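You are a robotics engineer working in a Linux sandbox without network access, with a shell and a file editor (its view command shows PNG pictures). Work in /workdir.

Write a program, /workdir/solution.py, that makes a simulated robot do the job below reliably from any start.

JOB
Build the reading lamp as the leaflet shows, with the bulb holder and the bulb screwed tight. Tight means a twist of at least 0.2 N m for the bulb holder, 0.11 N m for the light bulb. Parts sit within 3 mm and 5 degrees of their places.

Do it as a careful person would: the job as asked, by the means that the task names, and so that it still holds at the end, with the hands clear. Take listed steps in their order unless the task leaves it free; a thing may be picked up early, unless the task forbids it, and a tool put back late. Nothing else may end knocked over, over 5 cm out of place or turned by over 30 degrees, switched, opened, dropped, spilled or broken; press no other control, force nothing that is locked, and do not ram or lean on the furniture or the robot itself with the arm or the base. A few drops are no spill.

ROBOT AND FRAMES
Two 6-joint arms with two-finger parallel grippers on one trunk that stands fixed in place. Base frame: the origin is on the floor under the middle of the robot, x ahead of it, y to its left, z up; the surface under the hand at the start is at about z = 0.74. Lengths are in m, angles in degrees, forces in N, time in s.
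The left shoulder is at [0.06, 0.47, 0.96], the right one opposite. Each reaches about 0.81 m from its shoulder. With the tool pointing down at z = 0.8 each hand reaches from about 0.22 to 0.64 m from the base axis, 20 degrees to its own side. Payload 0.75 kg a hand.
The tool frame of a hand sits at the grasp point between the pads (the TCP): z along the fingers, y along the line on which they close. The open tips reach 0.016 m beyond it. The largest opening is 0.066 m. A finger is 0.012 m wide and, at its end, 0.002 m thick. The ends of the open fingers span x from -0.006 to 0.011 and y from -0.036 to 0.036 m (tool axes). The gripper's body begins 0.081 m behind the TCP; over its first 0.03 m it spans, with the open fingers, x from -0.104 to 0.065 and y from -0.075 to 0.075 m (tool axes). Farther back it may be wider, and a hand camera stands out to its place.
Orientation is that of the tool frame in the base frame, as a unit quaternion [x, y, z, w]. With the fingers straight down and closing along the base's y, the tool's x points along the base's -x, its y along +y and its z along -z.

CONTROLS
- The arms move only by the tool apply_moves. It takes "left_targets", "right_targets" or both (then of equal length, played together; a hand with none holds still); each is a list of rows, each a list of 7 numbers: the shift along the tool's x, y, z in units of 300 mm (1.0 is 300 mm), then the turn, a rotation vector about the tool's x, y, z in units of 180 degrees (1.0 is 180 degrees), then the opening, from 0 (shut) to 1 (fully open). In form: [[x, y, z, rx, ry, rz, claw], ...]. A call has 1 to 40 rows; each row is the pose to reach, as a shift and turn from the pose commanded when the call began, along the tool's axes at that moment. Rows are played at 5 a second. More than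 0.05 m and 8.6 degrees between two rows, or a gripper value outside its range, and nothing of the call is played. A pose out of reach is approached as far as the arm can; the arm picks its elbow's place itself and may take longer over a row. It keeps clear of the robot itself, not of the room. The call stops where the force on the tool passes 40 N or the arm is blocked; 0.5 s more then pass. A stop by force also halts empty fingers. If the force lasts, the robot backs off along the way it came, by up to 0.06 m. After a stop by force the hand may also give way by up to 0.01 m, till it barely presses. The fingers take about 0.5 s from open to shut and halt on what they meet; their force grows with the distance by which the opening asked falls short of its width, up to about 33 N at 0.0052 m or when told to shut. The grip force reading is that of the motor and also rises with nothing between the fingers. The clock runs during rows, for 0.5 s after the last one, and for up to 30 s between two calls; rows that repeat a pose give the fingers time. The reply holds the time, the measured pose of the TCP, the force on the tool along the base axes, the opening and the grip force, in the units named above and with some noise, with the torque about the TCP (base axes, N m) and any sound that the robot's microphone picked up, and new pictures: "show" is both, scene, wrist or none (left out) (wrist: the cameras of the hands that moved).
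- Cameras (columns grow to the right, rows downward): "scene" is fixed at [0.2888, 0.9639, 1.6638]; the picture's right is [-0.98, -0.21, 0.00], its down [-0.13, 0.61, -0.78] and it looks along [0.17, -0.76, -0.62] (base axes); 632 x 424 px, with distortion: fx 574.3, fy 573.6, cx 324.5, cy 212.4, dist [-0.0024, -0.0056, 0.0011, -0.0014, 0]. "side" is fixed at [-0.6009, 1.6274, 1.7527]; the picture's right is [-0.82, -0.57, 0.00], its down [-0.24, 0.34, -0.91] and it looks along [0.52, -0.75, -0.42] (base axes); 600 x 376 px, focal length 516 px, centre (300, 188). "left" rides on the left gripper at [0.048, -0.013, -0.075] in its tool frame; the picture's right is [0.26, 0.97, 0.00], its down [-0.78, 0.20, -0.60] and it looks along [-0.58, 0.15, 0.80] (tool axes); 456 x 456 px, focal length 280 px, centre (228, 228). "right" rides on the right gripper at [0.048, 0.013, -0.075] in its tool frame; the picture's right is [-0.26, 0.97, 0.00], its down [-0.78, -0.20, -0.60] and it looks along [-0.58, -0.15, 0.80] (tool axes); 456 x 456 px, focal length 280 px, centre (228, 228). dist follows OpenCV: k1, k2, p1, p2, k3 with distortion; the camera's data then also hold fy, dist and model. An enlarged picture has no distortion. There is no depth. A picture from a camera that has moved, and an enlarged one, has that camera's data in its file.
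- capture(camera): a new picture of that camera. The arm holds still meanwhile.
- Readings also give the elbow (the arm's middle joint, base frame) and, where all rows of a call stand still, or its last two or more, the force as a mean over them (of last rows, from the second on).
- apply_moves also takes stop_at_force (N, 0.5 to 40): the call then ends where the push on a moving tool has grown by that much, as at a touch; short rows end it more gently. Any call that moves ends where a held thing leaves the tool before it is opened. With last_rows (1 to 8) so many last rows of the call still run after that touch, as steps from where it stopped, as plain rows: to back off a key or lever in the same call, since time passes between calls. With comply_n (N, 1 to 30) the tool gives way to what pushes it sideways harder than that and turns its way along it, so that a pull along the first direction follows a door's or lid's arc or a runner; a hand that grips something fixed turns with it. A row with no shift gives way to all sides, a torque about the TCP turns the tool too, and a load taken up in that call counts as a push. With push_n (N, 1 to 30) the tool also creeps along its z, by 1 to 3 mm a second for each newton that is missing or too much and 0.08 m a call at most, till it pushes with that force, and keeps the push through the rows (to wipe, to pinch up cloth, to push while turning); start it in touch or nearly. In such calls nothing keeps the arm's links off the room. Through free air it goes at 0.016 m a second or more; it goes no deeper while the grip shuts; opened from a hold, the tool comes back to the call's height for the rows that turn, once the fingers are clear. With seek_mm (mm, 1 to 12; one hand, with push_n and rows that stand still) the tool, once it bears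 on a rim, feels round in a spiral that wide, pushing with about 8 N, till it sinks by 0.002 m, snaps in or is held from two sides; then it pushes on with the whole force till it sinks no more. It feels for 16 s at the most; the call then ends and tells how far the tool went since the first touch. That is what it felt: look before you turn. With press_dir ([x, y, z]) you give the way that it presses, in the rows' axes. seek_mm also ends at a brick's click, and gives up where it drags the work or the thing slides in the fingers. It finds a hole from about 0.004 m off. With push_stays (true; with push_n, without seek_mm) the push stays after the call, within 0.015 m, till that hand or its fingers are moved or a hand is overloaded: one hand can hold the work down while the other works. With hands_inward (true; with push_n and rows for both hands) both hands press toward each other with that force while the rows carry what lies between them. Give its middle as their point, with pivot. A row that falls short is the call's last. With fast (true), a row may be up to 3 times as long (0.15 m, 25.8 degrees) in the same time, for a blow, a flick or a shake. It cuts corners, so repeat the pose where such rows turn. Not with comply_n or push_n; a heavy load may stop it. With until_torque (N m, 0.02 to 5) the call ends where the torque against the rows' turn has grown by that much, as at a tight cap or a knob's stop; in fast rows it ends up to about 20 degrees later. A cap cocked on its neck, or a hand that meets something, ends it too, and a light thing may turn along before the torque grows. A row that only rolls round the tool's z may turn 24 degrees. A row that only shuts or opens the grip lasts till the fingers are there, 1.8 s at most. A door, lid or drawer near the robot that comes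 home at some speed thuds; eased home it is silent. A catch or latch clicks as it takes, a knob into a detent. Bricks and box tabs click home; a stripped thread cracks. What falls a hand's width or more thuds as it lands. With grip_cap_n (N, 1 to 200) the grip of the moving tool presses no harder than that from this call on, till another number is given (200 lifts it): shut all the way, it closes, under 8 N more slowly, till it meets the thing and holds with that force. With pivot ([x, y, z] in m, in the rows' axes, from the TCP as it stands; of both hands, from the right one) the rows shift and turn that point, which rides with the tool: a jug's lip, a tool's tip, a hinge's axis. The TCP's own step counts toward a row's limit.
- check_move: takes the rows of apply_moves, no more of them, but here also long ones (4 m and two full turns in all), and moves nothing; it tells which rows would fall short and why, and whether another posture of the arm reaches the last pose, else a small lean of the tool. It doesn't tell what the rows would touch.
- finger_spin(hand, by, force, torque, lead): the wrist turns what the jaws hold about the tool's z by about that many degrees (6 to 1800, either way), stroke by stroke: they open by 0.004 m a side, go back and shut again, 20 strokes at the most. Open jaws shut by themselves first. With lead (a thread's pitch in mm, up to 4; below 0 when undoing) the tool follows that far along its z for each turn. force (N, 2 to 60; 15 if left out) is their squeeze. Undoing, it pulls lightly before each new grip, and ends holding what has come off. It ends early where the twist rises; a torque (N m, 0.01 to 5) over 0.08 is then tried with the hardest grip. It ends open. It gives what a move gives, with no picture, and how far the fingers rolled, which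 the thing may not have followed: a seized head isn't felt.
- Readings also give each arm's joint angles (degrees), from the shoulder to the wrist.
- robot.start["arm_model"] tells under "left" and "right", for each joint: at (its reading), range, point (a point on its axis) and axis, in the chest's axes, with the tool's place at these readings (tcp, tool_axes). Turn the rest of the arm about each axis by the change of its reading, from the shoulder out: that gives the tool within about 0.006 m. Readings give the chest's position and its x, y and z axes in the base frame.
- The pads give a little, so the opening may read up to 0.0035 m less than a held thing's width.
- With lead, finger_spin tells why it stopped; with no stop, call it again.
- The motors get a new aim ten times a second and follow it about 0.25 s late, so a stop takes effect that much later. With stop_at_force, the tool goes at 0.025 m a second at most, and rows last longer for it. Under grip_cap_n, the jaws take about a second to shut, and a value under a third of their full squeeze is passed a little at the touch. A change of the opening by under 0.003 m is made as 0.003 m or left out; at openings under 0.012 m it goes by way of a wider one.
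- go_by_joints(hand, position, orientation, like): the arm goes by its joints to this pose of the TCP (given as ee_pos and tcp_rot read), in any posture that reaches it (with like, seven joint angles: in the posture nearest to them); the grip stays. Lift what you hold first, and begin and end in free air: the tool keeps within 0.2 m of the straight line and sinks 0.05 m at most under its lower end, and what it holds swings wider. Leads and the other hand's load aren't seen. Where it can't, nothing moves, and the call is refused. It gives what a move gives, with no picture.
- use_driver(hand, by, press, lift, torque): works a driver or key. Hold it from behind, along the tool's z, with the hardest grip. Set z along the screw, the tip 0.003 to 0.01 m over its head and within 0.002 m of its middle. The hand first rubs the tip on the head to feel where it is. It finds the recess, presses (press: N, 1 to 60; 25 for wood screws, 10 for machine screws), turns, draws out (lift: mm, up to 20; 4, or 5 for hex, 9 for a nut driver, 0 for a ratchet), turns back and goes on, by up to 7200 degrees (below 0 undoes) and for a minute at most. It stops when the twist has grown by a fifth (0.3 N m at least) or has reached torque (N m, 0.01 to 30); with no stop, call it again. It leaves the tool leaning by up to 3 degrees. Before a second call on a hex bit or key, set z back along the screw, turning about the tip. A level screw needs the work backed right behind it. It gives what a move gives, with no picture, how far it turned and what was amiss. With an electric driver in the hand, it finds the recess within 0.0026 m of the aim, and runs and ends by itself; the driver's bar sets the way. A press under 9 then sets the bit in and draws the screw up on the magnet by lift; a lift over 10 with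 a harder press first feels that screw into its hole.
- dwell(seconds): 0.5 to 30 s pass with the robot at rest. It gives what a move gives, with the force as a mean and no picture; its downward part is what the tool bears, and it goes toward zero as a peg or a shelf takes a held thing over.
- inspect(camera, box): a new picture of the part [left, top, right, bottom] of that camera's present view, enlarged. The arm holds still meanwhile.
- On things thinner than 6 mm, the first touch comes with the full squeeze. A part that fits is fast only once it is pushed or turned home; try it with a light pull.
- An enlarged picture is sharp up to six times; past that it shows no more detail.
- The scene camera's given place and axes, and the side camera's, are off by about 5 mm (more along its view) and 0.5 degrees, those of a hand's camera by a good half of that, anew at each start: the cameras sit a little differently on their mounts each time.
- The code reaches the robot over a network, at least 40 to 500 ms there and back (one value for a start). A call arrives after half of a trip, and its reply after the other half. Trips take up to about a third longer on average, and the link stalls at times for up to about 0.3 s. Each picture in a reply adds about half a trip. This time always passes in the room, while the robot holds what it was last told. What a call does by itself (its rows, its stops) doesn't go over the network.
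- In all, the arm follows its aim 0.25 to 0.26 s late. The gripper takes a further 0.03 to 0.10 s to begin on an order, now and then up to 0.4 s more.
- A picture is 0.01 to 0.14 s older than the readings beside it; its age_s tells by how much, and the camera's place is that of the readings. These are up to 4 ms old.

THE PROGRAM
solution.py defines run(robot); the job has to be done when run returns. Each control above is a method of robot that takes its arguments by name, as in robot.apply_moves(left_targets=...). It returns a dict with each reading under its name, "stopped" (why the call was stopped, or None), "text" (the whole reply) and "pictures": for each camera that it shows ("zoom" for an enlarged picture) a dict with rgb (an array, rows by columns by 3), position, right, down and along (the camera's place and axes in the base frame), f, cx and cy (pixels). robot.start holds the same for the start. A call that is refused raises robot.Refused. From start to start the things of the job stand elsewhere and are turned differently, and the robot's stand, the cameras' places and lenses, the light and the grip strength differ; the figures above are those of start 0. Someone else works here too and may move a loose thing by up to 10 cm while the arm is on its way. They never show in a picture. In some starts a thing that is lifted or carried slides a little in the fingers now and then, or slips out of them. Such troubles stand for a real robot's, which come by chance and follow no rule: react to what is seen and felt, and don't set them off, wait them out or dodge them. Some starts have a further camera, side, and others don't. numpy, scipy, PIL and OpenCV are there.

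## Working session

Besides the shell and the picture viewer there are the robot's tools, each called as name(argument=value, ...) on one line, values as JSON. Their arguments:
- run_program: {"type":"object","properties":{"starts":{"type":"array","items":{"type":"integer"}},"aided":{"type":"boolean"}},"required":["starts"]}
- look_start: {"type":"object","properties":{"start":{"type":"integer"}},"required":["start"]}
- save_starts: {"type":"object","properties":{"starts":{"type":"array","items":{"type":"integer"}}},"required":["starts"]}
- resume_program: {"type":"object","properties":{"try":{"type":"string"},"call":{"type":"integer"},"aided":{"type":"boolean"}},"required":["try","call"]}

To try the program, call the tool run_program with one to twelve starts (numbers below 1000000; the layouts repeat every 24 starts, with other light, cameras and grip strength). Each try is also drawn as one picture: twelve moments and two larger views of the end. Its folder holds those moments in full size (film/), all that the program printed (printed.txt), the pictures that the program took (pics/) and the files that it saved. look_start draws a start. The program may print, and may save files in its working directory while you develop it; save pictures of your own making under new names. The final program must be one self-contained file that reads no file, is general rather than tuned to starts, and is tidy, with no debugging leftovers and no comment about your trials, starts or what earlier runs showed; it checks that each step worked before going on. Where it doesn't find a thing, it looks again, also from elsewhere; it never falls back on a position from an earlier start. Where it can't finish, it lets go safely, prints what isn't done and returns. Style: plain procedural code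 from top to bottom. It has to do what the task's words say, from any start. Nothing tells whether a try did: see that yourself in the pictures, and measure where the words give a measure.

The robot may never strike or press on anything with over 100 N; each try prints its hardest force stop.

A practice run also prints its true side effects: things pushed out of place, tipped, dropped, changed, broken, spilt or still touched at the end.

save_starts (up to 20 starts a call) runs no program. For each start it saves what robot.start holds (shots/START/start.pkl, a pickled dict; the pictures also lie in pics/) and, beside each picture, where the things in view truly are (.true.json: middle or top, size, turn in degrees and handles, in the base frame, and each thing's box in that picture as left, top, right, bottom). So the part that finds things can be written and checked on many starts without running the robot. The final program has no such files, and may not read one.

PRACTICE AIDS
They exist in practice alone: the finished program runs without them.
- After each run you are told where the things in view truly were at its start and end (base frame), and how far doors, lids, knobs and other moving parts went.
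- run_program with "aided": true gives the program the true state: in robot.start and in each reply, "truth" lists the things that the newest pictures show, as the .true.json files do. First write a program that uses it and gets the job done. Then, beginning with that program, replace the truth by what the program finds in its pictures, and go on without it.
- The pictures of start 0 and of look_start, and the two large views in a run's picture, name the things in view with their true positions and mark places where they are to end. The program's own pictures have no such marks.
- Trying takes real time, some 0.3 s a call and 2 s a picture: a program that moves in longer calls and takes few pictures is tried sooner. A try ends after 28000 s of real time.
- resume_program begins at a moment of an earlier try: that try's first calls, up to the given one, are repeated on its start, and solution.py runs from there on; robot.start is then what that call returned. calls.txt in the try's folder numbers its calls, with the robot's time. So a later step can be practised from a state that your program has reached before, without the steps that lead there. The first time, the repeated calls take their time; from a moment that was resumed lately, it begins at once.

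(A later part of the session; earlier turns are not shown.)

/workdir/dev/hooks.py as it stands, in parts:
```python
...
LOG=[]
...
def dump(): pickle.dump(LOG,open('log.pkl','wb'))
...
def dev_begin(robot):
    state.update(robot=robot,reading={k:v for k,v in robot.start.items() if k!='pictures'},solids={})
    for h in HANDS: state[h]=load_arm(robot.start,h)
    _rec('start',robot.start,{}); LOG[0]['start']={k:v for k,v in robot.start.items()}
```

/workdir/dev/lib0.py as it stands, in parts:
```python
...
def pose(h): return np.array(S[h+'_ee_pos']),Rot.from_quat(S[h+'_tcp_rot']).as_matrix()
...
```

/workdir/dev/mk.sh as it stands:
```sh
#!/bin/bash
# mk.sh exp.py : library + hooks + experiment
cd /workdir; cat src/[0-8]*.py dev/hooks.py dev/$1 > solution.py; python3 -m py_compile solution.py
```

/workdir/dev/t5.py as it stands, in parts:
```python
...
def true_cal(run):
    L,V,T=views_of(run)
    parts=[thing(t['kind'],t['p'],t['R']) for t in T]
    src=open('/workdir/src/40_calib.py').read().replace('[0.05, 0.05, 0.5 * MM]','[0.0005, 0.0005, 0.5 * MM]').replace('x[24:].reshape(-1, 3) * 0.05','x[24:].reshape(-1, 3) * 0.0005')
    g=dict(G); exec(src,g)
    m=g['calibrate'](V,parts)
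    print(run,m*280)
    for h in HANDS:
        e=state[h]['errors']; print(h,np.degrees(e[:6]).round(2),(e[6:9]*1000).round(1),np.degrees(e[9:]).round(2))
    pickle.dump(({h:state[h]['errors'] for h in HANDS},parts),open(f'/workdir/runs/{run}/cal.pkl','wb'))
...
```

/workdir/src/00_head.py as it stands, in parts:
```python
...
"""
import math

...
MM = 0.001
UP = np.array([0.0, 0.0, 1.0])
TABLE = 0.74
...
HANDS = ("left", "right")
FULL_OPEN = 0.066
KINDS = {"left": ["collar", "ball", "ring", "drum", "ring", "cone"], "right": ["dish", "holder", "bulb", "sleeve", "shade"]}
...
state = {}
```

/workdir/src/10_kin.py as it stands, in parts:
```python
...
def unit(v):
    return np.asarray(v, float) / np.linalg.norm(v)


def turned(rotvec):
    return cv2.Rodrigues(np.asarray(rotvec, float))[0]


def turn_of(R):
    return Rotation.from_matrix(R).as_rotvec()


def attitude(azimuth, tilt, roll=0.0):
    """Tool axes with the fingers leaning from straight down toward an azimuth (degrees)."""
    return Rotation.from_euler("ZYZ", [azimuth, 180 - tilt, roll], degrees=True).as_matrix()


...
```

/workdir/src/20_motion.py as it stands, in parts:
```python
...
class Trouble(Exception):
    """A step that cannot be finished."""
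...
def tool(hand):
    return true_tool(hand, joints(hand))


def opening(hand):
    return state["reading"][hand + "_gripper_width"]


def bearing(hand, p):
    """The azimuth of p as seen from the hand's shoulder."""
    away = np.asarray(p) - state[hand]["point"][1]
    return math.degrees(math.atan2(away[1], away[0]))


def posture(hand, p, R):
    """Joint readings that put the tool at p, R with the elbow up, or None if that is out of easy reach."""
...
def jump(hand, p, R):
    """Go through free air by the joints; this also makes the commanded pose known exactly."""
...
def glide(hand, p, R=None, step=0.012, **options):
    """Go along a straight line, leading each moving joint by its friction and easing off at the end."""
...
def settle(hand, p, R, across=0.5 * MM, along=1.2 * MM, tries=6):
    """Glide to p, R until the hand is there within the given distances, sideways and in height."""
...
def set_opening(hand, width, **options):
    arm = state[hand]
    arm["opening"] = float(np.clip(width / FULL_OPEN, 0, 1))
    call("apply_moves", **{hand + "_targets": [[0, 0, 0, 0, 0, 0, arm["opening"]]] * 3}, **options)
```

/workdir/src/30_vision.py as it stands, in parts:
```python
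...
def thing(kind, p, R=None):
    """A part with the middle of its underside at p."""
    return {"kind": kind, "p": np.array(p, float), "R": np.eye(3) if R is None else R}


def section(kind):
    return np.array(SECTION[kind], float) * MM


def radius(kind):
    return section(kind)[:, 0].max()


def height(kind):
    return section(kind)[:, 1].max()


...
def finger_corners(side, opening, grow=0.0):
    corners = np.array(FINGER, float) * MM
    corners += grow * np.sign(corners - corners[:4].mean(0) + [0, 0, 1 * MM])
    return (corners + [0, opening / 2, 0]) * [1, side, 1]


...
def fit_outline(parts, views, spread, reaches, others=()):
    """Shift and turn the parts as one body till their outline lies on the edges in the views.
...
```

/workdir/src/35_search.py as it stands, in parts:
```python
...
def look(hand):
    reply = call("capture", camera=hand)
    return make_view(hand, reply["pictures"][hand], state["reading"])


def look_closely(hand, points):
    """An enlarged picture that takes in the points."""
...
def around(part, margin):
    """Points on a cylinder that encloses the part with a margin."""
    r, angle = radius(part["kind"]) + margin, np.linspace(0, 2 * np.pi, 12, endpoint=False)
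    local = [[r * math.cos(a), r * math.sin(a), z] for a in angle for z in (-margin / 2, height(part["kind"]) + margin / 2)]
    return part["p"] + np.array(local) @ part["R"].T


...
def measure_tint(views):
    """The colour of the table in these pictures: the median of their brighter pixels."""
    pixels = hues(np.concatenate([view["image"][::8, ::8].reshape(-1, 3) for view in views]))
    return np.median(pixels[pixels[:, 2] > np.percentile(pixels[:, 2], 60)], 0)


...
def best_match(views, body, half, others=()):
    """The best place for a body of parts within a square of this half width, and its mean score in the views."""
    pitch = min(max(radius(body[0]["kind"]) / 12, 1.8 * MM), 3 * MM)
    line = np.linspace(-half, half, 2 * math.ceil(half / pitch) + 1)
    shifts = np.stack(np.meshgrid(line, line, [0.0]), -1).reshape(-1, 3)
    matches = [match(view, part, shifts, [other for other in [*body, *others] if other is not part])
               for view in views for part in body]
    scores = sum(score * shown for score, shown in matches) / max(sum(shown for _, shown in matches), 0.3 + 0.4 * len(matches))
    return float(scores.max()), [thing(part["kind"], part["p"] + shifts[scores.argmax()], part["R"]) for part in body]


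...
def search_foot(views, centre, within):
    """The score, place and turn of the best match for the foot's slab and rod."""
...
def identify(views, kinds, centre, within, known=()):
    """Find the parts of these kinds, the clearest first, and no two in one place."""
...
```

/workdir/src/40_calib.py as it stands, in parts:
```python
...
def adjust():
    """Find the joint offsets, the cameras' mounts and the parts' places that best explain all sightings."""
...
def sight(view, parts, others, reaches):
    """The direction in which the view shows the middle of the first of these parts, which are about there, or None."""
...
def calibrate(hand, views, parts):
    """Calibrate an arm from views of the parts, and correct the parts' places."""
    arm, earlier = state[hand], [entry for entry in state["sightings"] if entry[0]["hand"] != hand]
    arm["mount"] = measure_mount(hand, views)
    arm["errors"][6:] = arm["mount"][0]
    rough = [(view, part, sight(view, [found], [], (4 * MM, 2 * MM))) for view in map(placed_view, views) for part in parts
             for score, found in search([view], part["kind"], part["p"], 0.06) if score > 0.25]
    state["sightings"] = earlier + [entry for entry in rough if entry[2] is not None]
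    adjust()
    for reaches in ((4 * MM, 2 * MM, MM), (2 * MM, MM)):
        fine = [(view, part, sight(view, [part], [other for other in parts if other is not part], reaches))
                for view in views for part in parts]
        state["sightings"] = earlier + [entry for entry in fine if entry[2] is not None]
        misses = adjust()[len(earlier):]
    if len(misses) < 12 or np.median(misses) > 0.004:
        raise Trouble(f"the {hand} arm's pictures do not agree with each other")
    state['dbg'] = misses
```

View /workdir/dev/a.png

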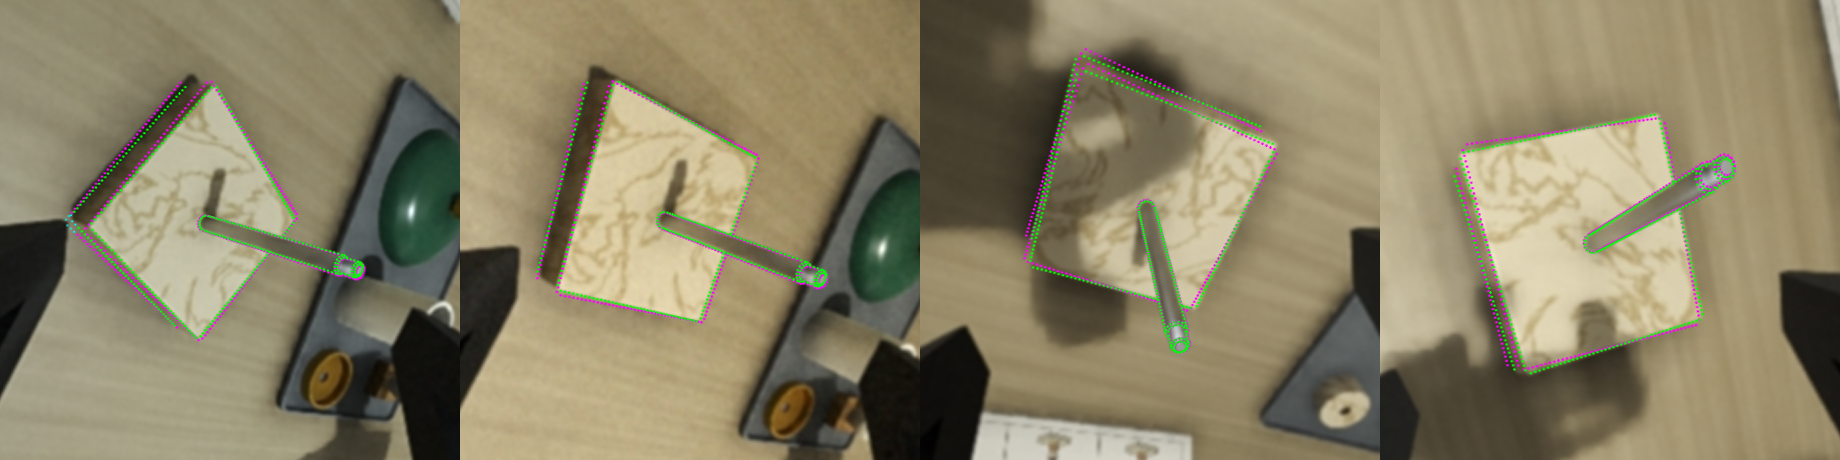

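```bash
cd /workdir; python3 - <<'E'
s=open('src/40_calib.py').read()
s=s.replace("        fine = [(view, part, sight(view, [part], [other for other in parts if other is not part], reaches))\n                for view in views for part in parts]","        fine = [(view, part, sight(view, [part], without(parts, part), reaches)) for view in map(placed_view, views) for part in parts]")
s=s.replace("    state['dbg'] = misses\n","    state['dbg'] = misses\n")
open('src/40_calib.py','w').write(s)
s=open('src/35_search.py').read()
s=s.replace("[other for other in [*body, *others] if other is not part])\n               for view in views for part in body]","without([*body, *others], part)) for view in views for part in body]")
open('src/35_search.py','w').write(s)
s=open('src/30_vision.py').read()
s=s.replace('def section(kind):','def without(parts, part):\n    return [other for other in parts if other is not part]\n\n\ndef section(kind):')
open('src/30_vision.py','w').write(s)
E
cat > src/50_survey.py <<'E'


# ---------------------------------------------------------------- finding things

# Where a hand looks from: swing and tilt of the tool, its roll (degrees) and the camera's distance.
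VANTAGES = [(0, 0, 0, 0.36), (0, 0, 75, 0.28), (50, 30, 100, 0.27), (0, 35, 160, 0.27), (0, 25, 0, 0.3),
            (-50, 30, -100, 0.27), (0, 0, -75, 0.28), (0, 0, 0, 0.26)]
FOOT_VANTAGES = [(0, 35, 120, 0.33), (0, 25, 0, 0.33), (-25, 35, -100, 0.33), (25, 45, 60, 0.36)]


def side_of(hand):
    return 1 if hand == "left" else -1


def park(hand):
    p = np.array([0.3, 0.38 * side_of(hand), 1.08])
    jump(hand, p, attitude(bearing(hand, p), 10))


def aim(hand, target, vantage):
    """Point the hand's camera at the target from a vantage; False where the arm cannot."""
    arm, (swing, tilt, roll, distance) = state[hand], vantage
    R = attitude(bearing(hand, target) + swing, tilt, roll)
    p = target - R @ (distance * arm["camera_axes"] @ unit([0, -0.32, 1]) + arm["camera_at"])
    if posture(hand, p, R) is None or p[2] < 0.91 or clearance(p, R, FULL_OPEN, state["loose"] + lamp()) < 0.03:
        return False
    jump(hand, p, R)
    return True


def loose_parts(hand):
    return [part for part in state["loose"] if part["kind"] in KINDS[hand]]


def middle_of_side(hand):
    """Where the hand's parts lie, or the middle of its half of the work area if none is known."""
    places = [part["p"] for part in loose_parts(hand)] or [[0.53, 0.3 * side_of(hand), TABLE]]
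    return np.r_[np.mean(places, 0)[:2], TABLE + 0.03]


def survey(hand):
    """Find the parts on the hand's side, and calibrate the arm on them."""
    views = []
    for vantage in VANTAGES:
        if aim(hand, middle_of_side(hand), vantage):
            views.append(look(hand))
            state[hand]["tint"] = measure_tint(views)
            missing = list((Counter(KINDS[hand]) - Counter(part["kind"] for part in state["loose"])).elements())
            state["loose"] += identify(views[-1:], missing, middle_of_side(hand), 0.3, state["loose"])
    calibrate(hand, views, loose_parts(hand))


def find(hand, part):
    """Look over the hand's loose parts again, from one place after another, till this part has been seen."""
    for centre in (middle_of_side(hand), np.r_[part["p"][:2], TABLE + 0.03]):
        for vantage in VANTAGES:
            if not aim(hand, centre, vantage):
                continue
            view, seen, missing = look(hand), [], []
            for each in loose_parts(hand):
                score, (found,) = best_match([view], [each], 4 * MM, without(state["loose"], each))
                (seen if score > 0.3 else missing).append(each)
            for found in identify([view], [each["kind"] for each in missing], centre, 0.27, seen + lamp()[:1]):
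                each = min((each for each in missing if each["kind"] == found["kind"]), key=lambda each: np.linalg.norm(each["p"] - found["p"]))
                each.update(found)
                seen, missing = seen + [each], without(missing, each)
            if any(each is part for each in seen):
                return
    raise Trouble(f"the {part['kind']} cannot be found")


def lamp():
    """The parts of the lamp as it stands now."""
    foot = state["foot"]
    return [thing(kind, foot["p"] + foot["R"][:, 2] * seat, foot["R"]) for kind, seat in state["built"]] if foot else []


def refit_lamp(views, others=(), reaches=(5, 3, 2, 1, 0.6)):
    """Correct the lamp's place by the views; gives the share of its outline that they show there."""
    foot = state["foot"]
    state["foot"] = thing("rod", np.r_[foot["p"][:2], TABLE], turned(UP * turn_of(foot["R"])[2]))
    parts, share = fit_outline(lamp(), views, [8 * MM, 8 * MM, 2 * MM, 0.004, 0.004, 0.05], np.array(reaches) * MM, others)
    state["foot"] = parts[0]
    return share


def find_foot(hand, centre, within):
    """Find the foot and measure it from two sides; gives the views."""
    views = []
    for vantage in FOOT_VANTAGES:
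        if not aim(hand, np.r_[centre[:2], TABLE + 0.07], vantage):
            continue
        view = look(hand)
        if not views:
            score, foot = search_foot([view], np.r_[centre[:2], TABLE], within)
            if score < 0.42:
                within = 0.15
                continue
            state["foot"], centre = foot, foot["p"]
        views.append(view)
        if refit_lamp(views[-1:], reaches=(12, 8, 5, 3, 2)) < 0.45 or refit_lamp(views) < 0.45:
            views, within = [], 0.15
        if len(views) == 2:
            return views
    if not views:
        raise Trouble("the foot cannot be found")
    return views
E
cat > src/60_handling.py <<'E'


# ---------------------------------------------------------------- picking up

# The grip on each part: its height on the part, the tool's x and z there (mm), and the tool's tilts, best first.
GRIP = {"collar": (8, 3.5, 12, (35, 28, 40, 20)), "ball": (18, 3, 9, (30, 38, 22)), "ring": (8, 3.5, 12, (25, 32, 15, 38)),
        "drum": (13, 3, 10, (30, 38, 22)), "cone": (8.5, 3.5, 12, (25, 32, 15, 38)), "dish": (9, 3.5, 12, (25, 32, 15, 38)),
        "holder": (20, 0, 12, (0,)), "bulb": (40, 0, 12, (0,)), "sleeve": (72, 2, 12, (0,)), "shade": (46, 3, 11, (22, 28, 15, 34))}


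def clearance(p, R, width, parts):
    """The least distance between the gripper at this pose and the parts or the table."""
    fingers = [a + (b - a) * share for side in (1, -1) for corners in [finger_corners(side, width)]
               for a, b in zip(corners[:4], corners[4:]) for share in np.linspace(0, 1.35, 12)]
    body = [(x, y, -0.081) for x in np.linspace(-0.104, 0.065, 18) for y in np.linspace(-0.075, 0.075, 16)]
    camera = [(x, y, -0.07) for x in (0.03, 0.05, 0.07) for y in (-0.03, -0.01, 0.01, 0.03)]
    points = p + np.vstack([fingers, body, camera]) @ R.T
    least = points[:, 2].min() - TABLE
    for part in parts:
        local = (points - part["p"]) @ part["R"]
        aside = np.hypot(local[:, 0], local[:, 1]) - radius(part["kind"]) * (1.42 if part["kind"] == "slab" else 1)
        above = local[:, 2] - height(part["kind"])
        least = min(least, (np.hypot(np.maximum(aside, 0), np.maximum(above, 0)) + np.minimum(np.maximum(aside, above), 0)).min())
    return least


def grip_width(kind):
    return 0.02 if kind == "shade" else 2 * radius(kind)


def grip_place(part, R):
    level, x, z, _ = GRIP[part["kind"]]
    return part["p"] + UP * level * MM - R @ [x * MM, 0, z * MM]


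def plan_grip(hand, part):
    """The tool's attitude and opening with which the part can best be reached past its neighbours."""
    tilts, others, best = GRIP[part["kind"]][3], without(state["loose"], part) + lamp(), (0, None, None)
    for spare in (0.022, 0.012):
        width = min(grip_width(part["kind"]) + spare, FULL_OPEN)
        for tilt in tilts:
            for swing in (0, 20, -20, 40, -40, 60, -60) + ((90, -90, 120, -120) if tilt == 0 else ()):
                R = attitude(bearing(hand, part["p"]) + swing, tilt)
                way = [grip_place(part, R) - R[:, 2] * back for back in (0, 0.03, 0.06, 0.09)]
                room = min(clearance(p, R, width, others) for p in way)
                if room > best[0] and all(posture(hand, p, R) is not None for p in way[::3]):
                    best = room, R, width
                    if room > 6 * MM:
                        return R, width
    if best[1] is None:
        raise Trouble(f"the {part['kind']} cannot be reached")
    return best[1:]


def refit_loose(part, views):
    """Correct a loose part's place by close views; False if they do not show it about there."""
    others = without(state["loose"], part)
    score, (found,) = best_match(views[-1:], [part], 12 * MM, others)
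    (found,), share = fit_outline([found], views, [4 * MM, 4 * MM, 3 * MM, 1e-5, 1e-5, 1e-5], np.array([4, 2.5, 1.5, 1, 0.6]) * MM, others)
    note("refit", part["kind"], score, share, found["p"], found["p"] - part["p"])
    if score > 0.2 and share > 0.35:
        part["p"] = found["p"]
    return score > 0.2 and share > 0.35


def held_part(hand):
    """The part in the hand, where it is now."""
    p, R = tool(hand)
    held = state[hand]["held"]
    return thing(held["kind"], p + R @ held["p"], R @ held["R"])


def hold(hand, part):
    p, R = tool(hand)
    state[hand]["held"] = thing(part["kind"], R.T @ (part["p"] - p), R.T @ part["R"])


def holding(hand):
    return abs(opening(hand) + 1.5 * MM - grip_width(state[hand]["held"]["kind"])) < 4.5 * MM


def refit_held(hand, view, others=()):
    """Measure how the part lies in the fingers; False if it is not there."""
    before = held_part(hand)
    (found,), share = fit_outline([before], [view], [3 * MM] * 3 + [0.06] * 3, np.array([5, 3, 2, 1.2, 0.8, 0.5, 0.4]) * MM, others)
    hold(hand, found)
    note("held", found["kind"], share, found["p"] - before["p"], "tilt", np.degrees(found["R"][:2, 2]), "in tool", state[hand]["held"]["p"], opening(hand))
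    return share > 0.3 and holding(hand)


def pick(hand, part):
    """Take a loose part up; False if it was not where it was seen, or is not in the fingers."""
    R, width = plan_grip(hand, part)
    jump(hand, grip_place(part, R) - R[:, 2] * 0.09 + UP * 0.03, R)
    views = [look_closely(hand, around(part, 0.02))]
    if not refit_loose(part, views):
        return False
    glide(hand, grip_place(part, R) - R[:, 2] * max(0.035, height(part["kind"]) - GRIP[part["kind"]][0] * MM + 0.02), R)
    views.append(look_closely(hand, around(part, 0.012)))
    there = refit_loose(part, views)
    if there:
        set_opening(hand, width)
        settle(hand, grip_place(part, R) - R[:, 2] * (height(part["kind"]) - GRIP[part["kind"]][0] * MM + 0.01), R, 1.2 * MM, 3 * MM)
        settle(hand, grip_place(part, R), R, 0.7 * MM, MM)
        set_opening(hand, 0)
        hold(hand, part)
        if holding(hand):
            glide(hand, tool(hand)[0] + UP * 0.03)
            if refit_held(hand, look_closely(hand, around(held_part(hand), 0.008))):
                return True
        set_opening(hand, width)
    glide(hand, grip_place(part, R) - R[:, 2] * 0.09 + UP * 0.03, R)
    set_opening(hand, FULL_OPEN)
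    return False
E
cat > src/70_build.py <<'E'


# ---------------------------------------------------------------- building

WORK_PLACE = np.array([0.31, -0.08, TABLE])


def rod_grip(p):
    """The right hand's pose that holds the rod of a foot standing at p."""
    R = attitude(bearing("right", p), 65)
    return np.r_[p[:2], TABLE + 0.068] - R[:, 2] * 0.006, R


def fetch_foot():
    """Slide the foot, which is too heavy to lift, to where both hands reach it from above."""
    centre, within = np.array([0.52, -0.05, TABLE]), 0.15
    for _ in range(5):
        views = find_foot("right", centre, within)
        start = state["foot"]["p"]
        if np.linalg.norm(start - WORK_PLACE) < 0.025:
            return views
        p, R = rod_grip(start)
        jump("right", p - R[:, 2] * 0.09 + UP * 0.12, R)
        glide("right", p - R[:, 2] * 0.07, R)
        centre, within = start, 0.15
        if refit_lamp([look("right")]) > 0.4:
            p, R = rod_grip(state["foot"]["p"])
            settle("right", p, R, 1.5 * MM, 3 * MM)
            set_opening("right", 0)
            if 4 * MM < opening("right") < 12 * MM:
                p, R = rod_grip(WORK_PLACE + unit(WORK_PLACE - start) * 8 * MM)
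                glide("right", p, R, step=0.009)
                glide("right", tool("right")[0] * (1 - UP) + p * UP)
                centre, within = tool("right")[0], 0.025
            set_opening("right", FULL_OPEN)
        glide("right", tool("right")[0] - R[:, 2] * 0.06)
        glide("right", tool("right")[0] + UP * 0.13)
    raise Trouble("the foot could not be brought within reach")


def link_arms(views):
    """Bring both arms into one frame by their views of the foot."""
    foot = thing("rod", np.r_[state["foot"]["p"][:2], TABLE])
    for hand_views, parts in views:
        state["sightings"] += [(view, foot, ray) for view in hand_views for ray in [sight(view, parts, [], (2 * MM, MM))] if ray is not None]
    before = {hand: state[hand]["errors"].copy() for hand in HANDS}
    misses = adjust()
    note("link", misses[-4:] * 280, [np.degrees(state[hand]["errors"][:6] - before[hand][:6]).round(2) for hand in HANDS])
    state["foot"]["p"] = foot["p"]


def next_seat():
    """How high above the table the next part on the rod comes to rest."""
    kind, seat = state["built"][-1]
    return seat + (4 * MM if kind == "dish" else height(kind))


def tool_for(hand, p, azimuth):
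    """The tool's pose that holds the part upright with its underside at p, the fingers leaning toward the azimuth."""
    held, axis = state[hand]["held"], state["foot"]["R"][:, 2]
    up = held["R"][:, 2]
    across = unit(np.array([0, 1, 0]) - up * up[1])
    wanted = unit(np.cross(axis, [math.cos(math.radians(azimuth)), math.sin(math.radians(azimuth)), 0]))
    R = np.c_[axis, wanted, np.cross(axis, wanted)] @ np.c_[up, across, np.cross(up, across)].T
    return p - R @ held["p"], R


def on_axis(level):
    return state["foot"]["p"] + state["foot"]["R"][:, 2] * level


def carry(hand, p, R):
    """Lift clear of everything, and go over to the pose."""
    at = tool(hand)[0]
    back = unit(np.r_[(state[hand]["point"][1] - at)[:2], 0])
    for pull in (0, 0.02, 0.04, 0.06, 0.08):
        high = np.r_[(at + back * pull)[:2], max(at[2], min(p[2], 0.93))]
        if posture(hand, high, tool(hand)[1]) is not None:
            break
    glide(hand, high, step=0.02)
    jump(hand, p, R)


def thread_on(hand):
    """Set the held part on the rod and let it go."""
    kind, tip = state[hand]["held"]["kind"], height("rod")
    azimuth = bearing(hand, state["foot"]["p"])
    back = attitude(azimuth, 90)[:, 2] * -0.05
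    carry(hand, *tool_for(hand, on_axis(tip + 0.05) + back, azimuth))
    views = [look(hand)]
    refit_held(hand, views[0])
    note("lamp", refit_lamp(views, [held_part(hand)]), state["foot"]["p"])
    glide(hand, *tool_for(hand, on_axis(tip + 0.035), azimuth))
    views.append(look_closely(hand, np.vstack([around(held_part(hand), 0.005), on_axis(tip - 0.05)])))
    refit_held(hand, views[1])
    note("lamp", refit_lamp(views, [held_part(hand)], (3, 2, 1, 0.6)), state["foot"]["p"], np.degrees(state["foot"]["R"][:2, 2]))
    settle(hand, *tool_for(hand, on_axis(tip + 0.004), azimuth))
    note("above", held_part(hand)["p"] - on_axis(tip))
    glide(hand, *tool_for(hand, on_axis(tip - 0.018), azimuth), step=0.004)
    note("on", held_part(hand)["p"] - on_axis(tip - 0.018), state["reading"][hand + "_wrist_force"])
    look(hand)
    level = next_seat() + 0.002
    while clearance(*tool_for(hand, on_axis(level), azimuth), grip_width(kind), lamp()[:1]) < 0.006 and level < tip - 0.02:
        level += 0.002
    glide(hand, *tool_for(hand, on_axis(level), azimuth), step=0.006)
    note("down", level - next_seat(), held_part(hand)["p"] - on_axis(level), state["reading"][hand + "_wrist_force"])
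    look(hand)
    set_opening(hand, FULL_OPEN)
    state["built"].append((kind, next_seat()))
    p, R = tool(hand)
    glide(hand, p - R[:, 2] * 0.03)
    glide(hand, *tool_for(hand, on_axis(tip + 0.05) + back, azimuth), step=0.02)
    note("lamp", refit_lamp([look(hand)]), state["foot"]["p"])
E
cat > dev/e9.py <<'E'
def note(*a):
    print('  #%d'%(len(LOG)-1),*[(np.round(x,4) if isinstance(x,(np.ndarray,float,np.floating)) else x) for x in a])
def run(robot):
    dev_begin(robot)
    state.update(loose=[],sightings=[],foot=None,built=[('rod',0),('slab',0)])
    try:
        for h in HANDS: park(h)
        for h in HANDS:
            survey(h); note(h,np.percentile(state['dbg']*280,[50,90]),np.degrees(state[h]['errors'][:6]).round(2),len(loose_parts(h))); park(h)
        seen=[(fetch_foot(),lamp())]; note('foot',state['foot']['p']); park('right')
        seen.append((find_foot('left',state['foot']['p'],.05),lamp())); note('foot',state['foot']['p'])
        link_arms(seen)
        for kind in ['collar','ball','ring','drum','ring','cone','dish']:
            h='left' if kind in KINDS['left'] else 'right'
            if kind=='dish': park('left')
            part=[p for p in state['loose'] if p['kind']==kind][0]
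            for _ in range(3):
                find(h,part)
                if pick(h,part): break
            else: raise Trouble('no pick')
            state['loose']=without(state['loose'],part)
            thread_on(h)
        park('right')
    except Trouble as e: print('TROUBLE',e)
    finally:
        LOG[-1]['state']={k:v for k,v in state.items() if k in('loose','foot','built')}; dump()
E
sed -i 's/^import math$/import math\nfrom collections import Counter/' src/00_head.py; dev/mk.sh e9.py
```

```text
(no output)
```

run_program(starts=[1], aided=true)

```text
start 1: the program ran to its end; ended at 705 s after 323 calls; force stops 0; side effects: none; picture: runs/013_start1/film.png
truly, at the start (base frame, m): lamp foot middle [0.549, -0.116, 0.823], turned -97.0 degrees; brass collar middle [0.548, 0.183, 0.752], turned -7.0 degrees; cherry ball middle [0.658, 0.261, 0.764], turned -7.0 degrees; brass ring middle [0.449, 0.195, 0.751], turned -7.0 degrees; marble drum middle [0.647, 0.171, 0.758], turned -7.0 degrees; brass ring middle [0.559, 0.273, 0.751], turned -7.0 degrees; cherry cone middle [0.46, 0.285, 0.76], turned -7.0 degrees; brass dish middle [0.458, -0.332, 0.753], turned 2.0 degrees; opal sleeve middle [0.538, -0.328, 0.794], turned 2.0 degrees; lamp shade middle [0.653, -0.374, 0.775], turned 2.0 degrees; bulb holder middle [0.537, -0.429, 0.763], turned 2.0 degrees; light bulb middle [0.472, -0.431, 0.779], turned 2.0 degrees; grey shade tray middle [0.575, -0.377, 0.752], turned -88.0 degrees
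truly, at the end (base frame, m): lamp foot middle [0.305, -0.08, 0.823], turned -70.0 degrees; brass collar middle [0.305, -0.08, 0.776], turned -43.0 degrees; cherry ball middle [0.305, -0.08, 0.8], turned -53.0 degrees; brass ring middle [0.305, -0.081, 0.823], turned -38.0 degrees; marble drum middle [0.305, -0.081, 0.84], turned -51.0 degrees; brass ring middle [0.305, -0.08, 0.858], turned -51.0 degrees; cherry cone middle [0.305, -0.08, 0.877], turned -49.0 degrees; brass dish middle [0.456, -0.332, 0.753], turned 4.0 degrees; opal sleeve middle [0.538, -0.328, 0.794], turned 2.0 degrees; lamp shade middle [0.653, -0.374, 0.775], turned 2.0 degrees; bulb holder middle [0.537, -0.429, 0.763], turned 2.0 degrees; light bulb middle [0.472, -0.431, 0.779], turned 2.0 degrees; divider middle [0.385, 0.543, 0.784], turned -90.0 degrees; brass finial middle [0.275, 0.53, 0.754], turned 0.0 degrees; divider middle [0.385, 0.591, 0.784], turned -90.0 degrees; brass finial middle [0.275, 0.58, 0.754], turned 0.0 degrees
578 0.2711 0.7461] [0.0005 0.0001 0.0001]
  #238 refit ring 0.7753 0.6544 [0.558  0.271  0.7458] [ 0.0001 -0.     -0.0002]
  #246 held ring 0.9225 [ 0.0004 -0.0007  0.0004] tilt [0.4184 0.0976] in tool [ 0.0064 -0.0002  0.019 ] 0.0322
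  #249 held ring 0.9202 [ 0.0006 -0.0007 -0.0018] tilt [ 0.1924 -0.0077] in tool [0.0064 0.0001 0.021 ] 0.0322
  #249 lamp 0.6821 [ 0.3027 -0.0827  0.7387]
  #251 held ring 0.9254 [-0.0004 -0.0001  0.0002] tilt [ 0.604  -0.5246] in tool [ 0.0064 -0.0003  0.0208] 0.0322
  #251 lamp 0.603 [ 0.3026 -0.0825  0.7389] [ 0.4785 -0.2102]
  #252 above [-0.0002 -0.      0.0047]
  #253 on [-0.0003  0.0013 -0.0003] [-0.9, 4.3, -2.4]
  #255 down 0.002 [-0.      0.0006  0.0007] [2.0, -4.5, 1.6]
  #260 lamp 0.6859 [ 0.3021 -0.082   0.7399]
  #264 refit cone 0.7325 0.8297 [0.4587 0.2834 0.7456] [ 0.0007  0.0005 -0.0004]
  #266 refit cone 0.6521 0.6857 [0.4588 0.2836 0.7456] [ 0.0001  0.0002 -0.    ]
  #275 held cone 0.821 [ 0.0011 -0.0001  0.0002] tilt [-0.4812  0.1589] in tool [ 0.0068 -0.0002  0.02  ] 0.0401
  #278 held cone 0.854 [ 0.0003 -0.0008 -0.0002] tilt [0.47   0.4664] in tool [ 0.0061 -0.0002  0.0205] 0.0401
  #278 lamp 0.695 [ 0.302  -0.0822  0.7397]
  #280 held cone 0.7724 [ 0.0004  0.0004 -0.    ] tilt [ 0.7451 -0.5649] in tool [0.0063 0.0004 0.0205] 0.0401
  #280 lamp 0.6004 [ 0.3016 -0.0814  0.741 ] [ 0.7428 -0.3467]
  #283 above [ 0.0002 -0.      0.0031]
  #284 on [0.0004 0.0007 0.0015] [-3.3, 5.3, -5.0]
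  #286 down 0.002 [0.0008 0.0001 0.0008] [0.9, -0.3, -0.5]
  #291 lamp 0.7558 [ 0.3023 -0.0824  0.739 ]
  #296 refit dish 0.6074 0.5086 [ 0.4566 -0.332   0.7469] [-0.0003  0.001   0.0009]
  #298 refit dish 0.5537 0.4856 [ 0.4563 -0.332   0.7477] [-0.0003 -0.      0.0008]
  #306 held dish 0.423 [ 0.0008  0.     -0.0007] tilt [ 0.0331 -0.1551] in tool [ 0.0067 -0.0001  0.0212] 0.0578
   [stopped] 307 apply_moves stopped in row 5 (right hand): the held thing left the tool; the commanded pose is now the measured one
  #309 held dish 0.092 [-0.0003 -0.0007 -0.0004] tilt [3.1455 1.4983] in tool [ 0.0076 -0.0003  0.0212] 0.0
  #309 lamp 0.7043 [ 0.3025 -0.0802  0.741 ]
  #311 held dish 0.0434 [ 0.0009 -0.0001  0.0004] tilt [1.6449 0.5708] in tool [ 0.007  -0.0011  0.0211] 0.0
  #311 lamp 0.5819 [ 0.3021 -0.0809  0.7427] [0.2055 0.0023]
  #314 above [-0.0004 -0.      0.0041]
  #315 on [0.0027 0.0012 0.0161] [-4.8, -9.1, 16.9]
  #317 down 0.002 [ 0.0001 -0.0001  0.0121] [-5.3, -9.9, 10.7]
  #322 lamp 0.4001 [ 0.302  -0.0802  0.7413]
```

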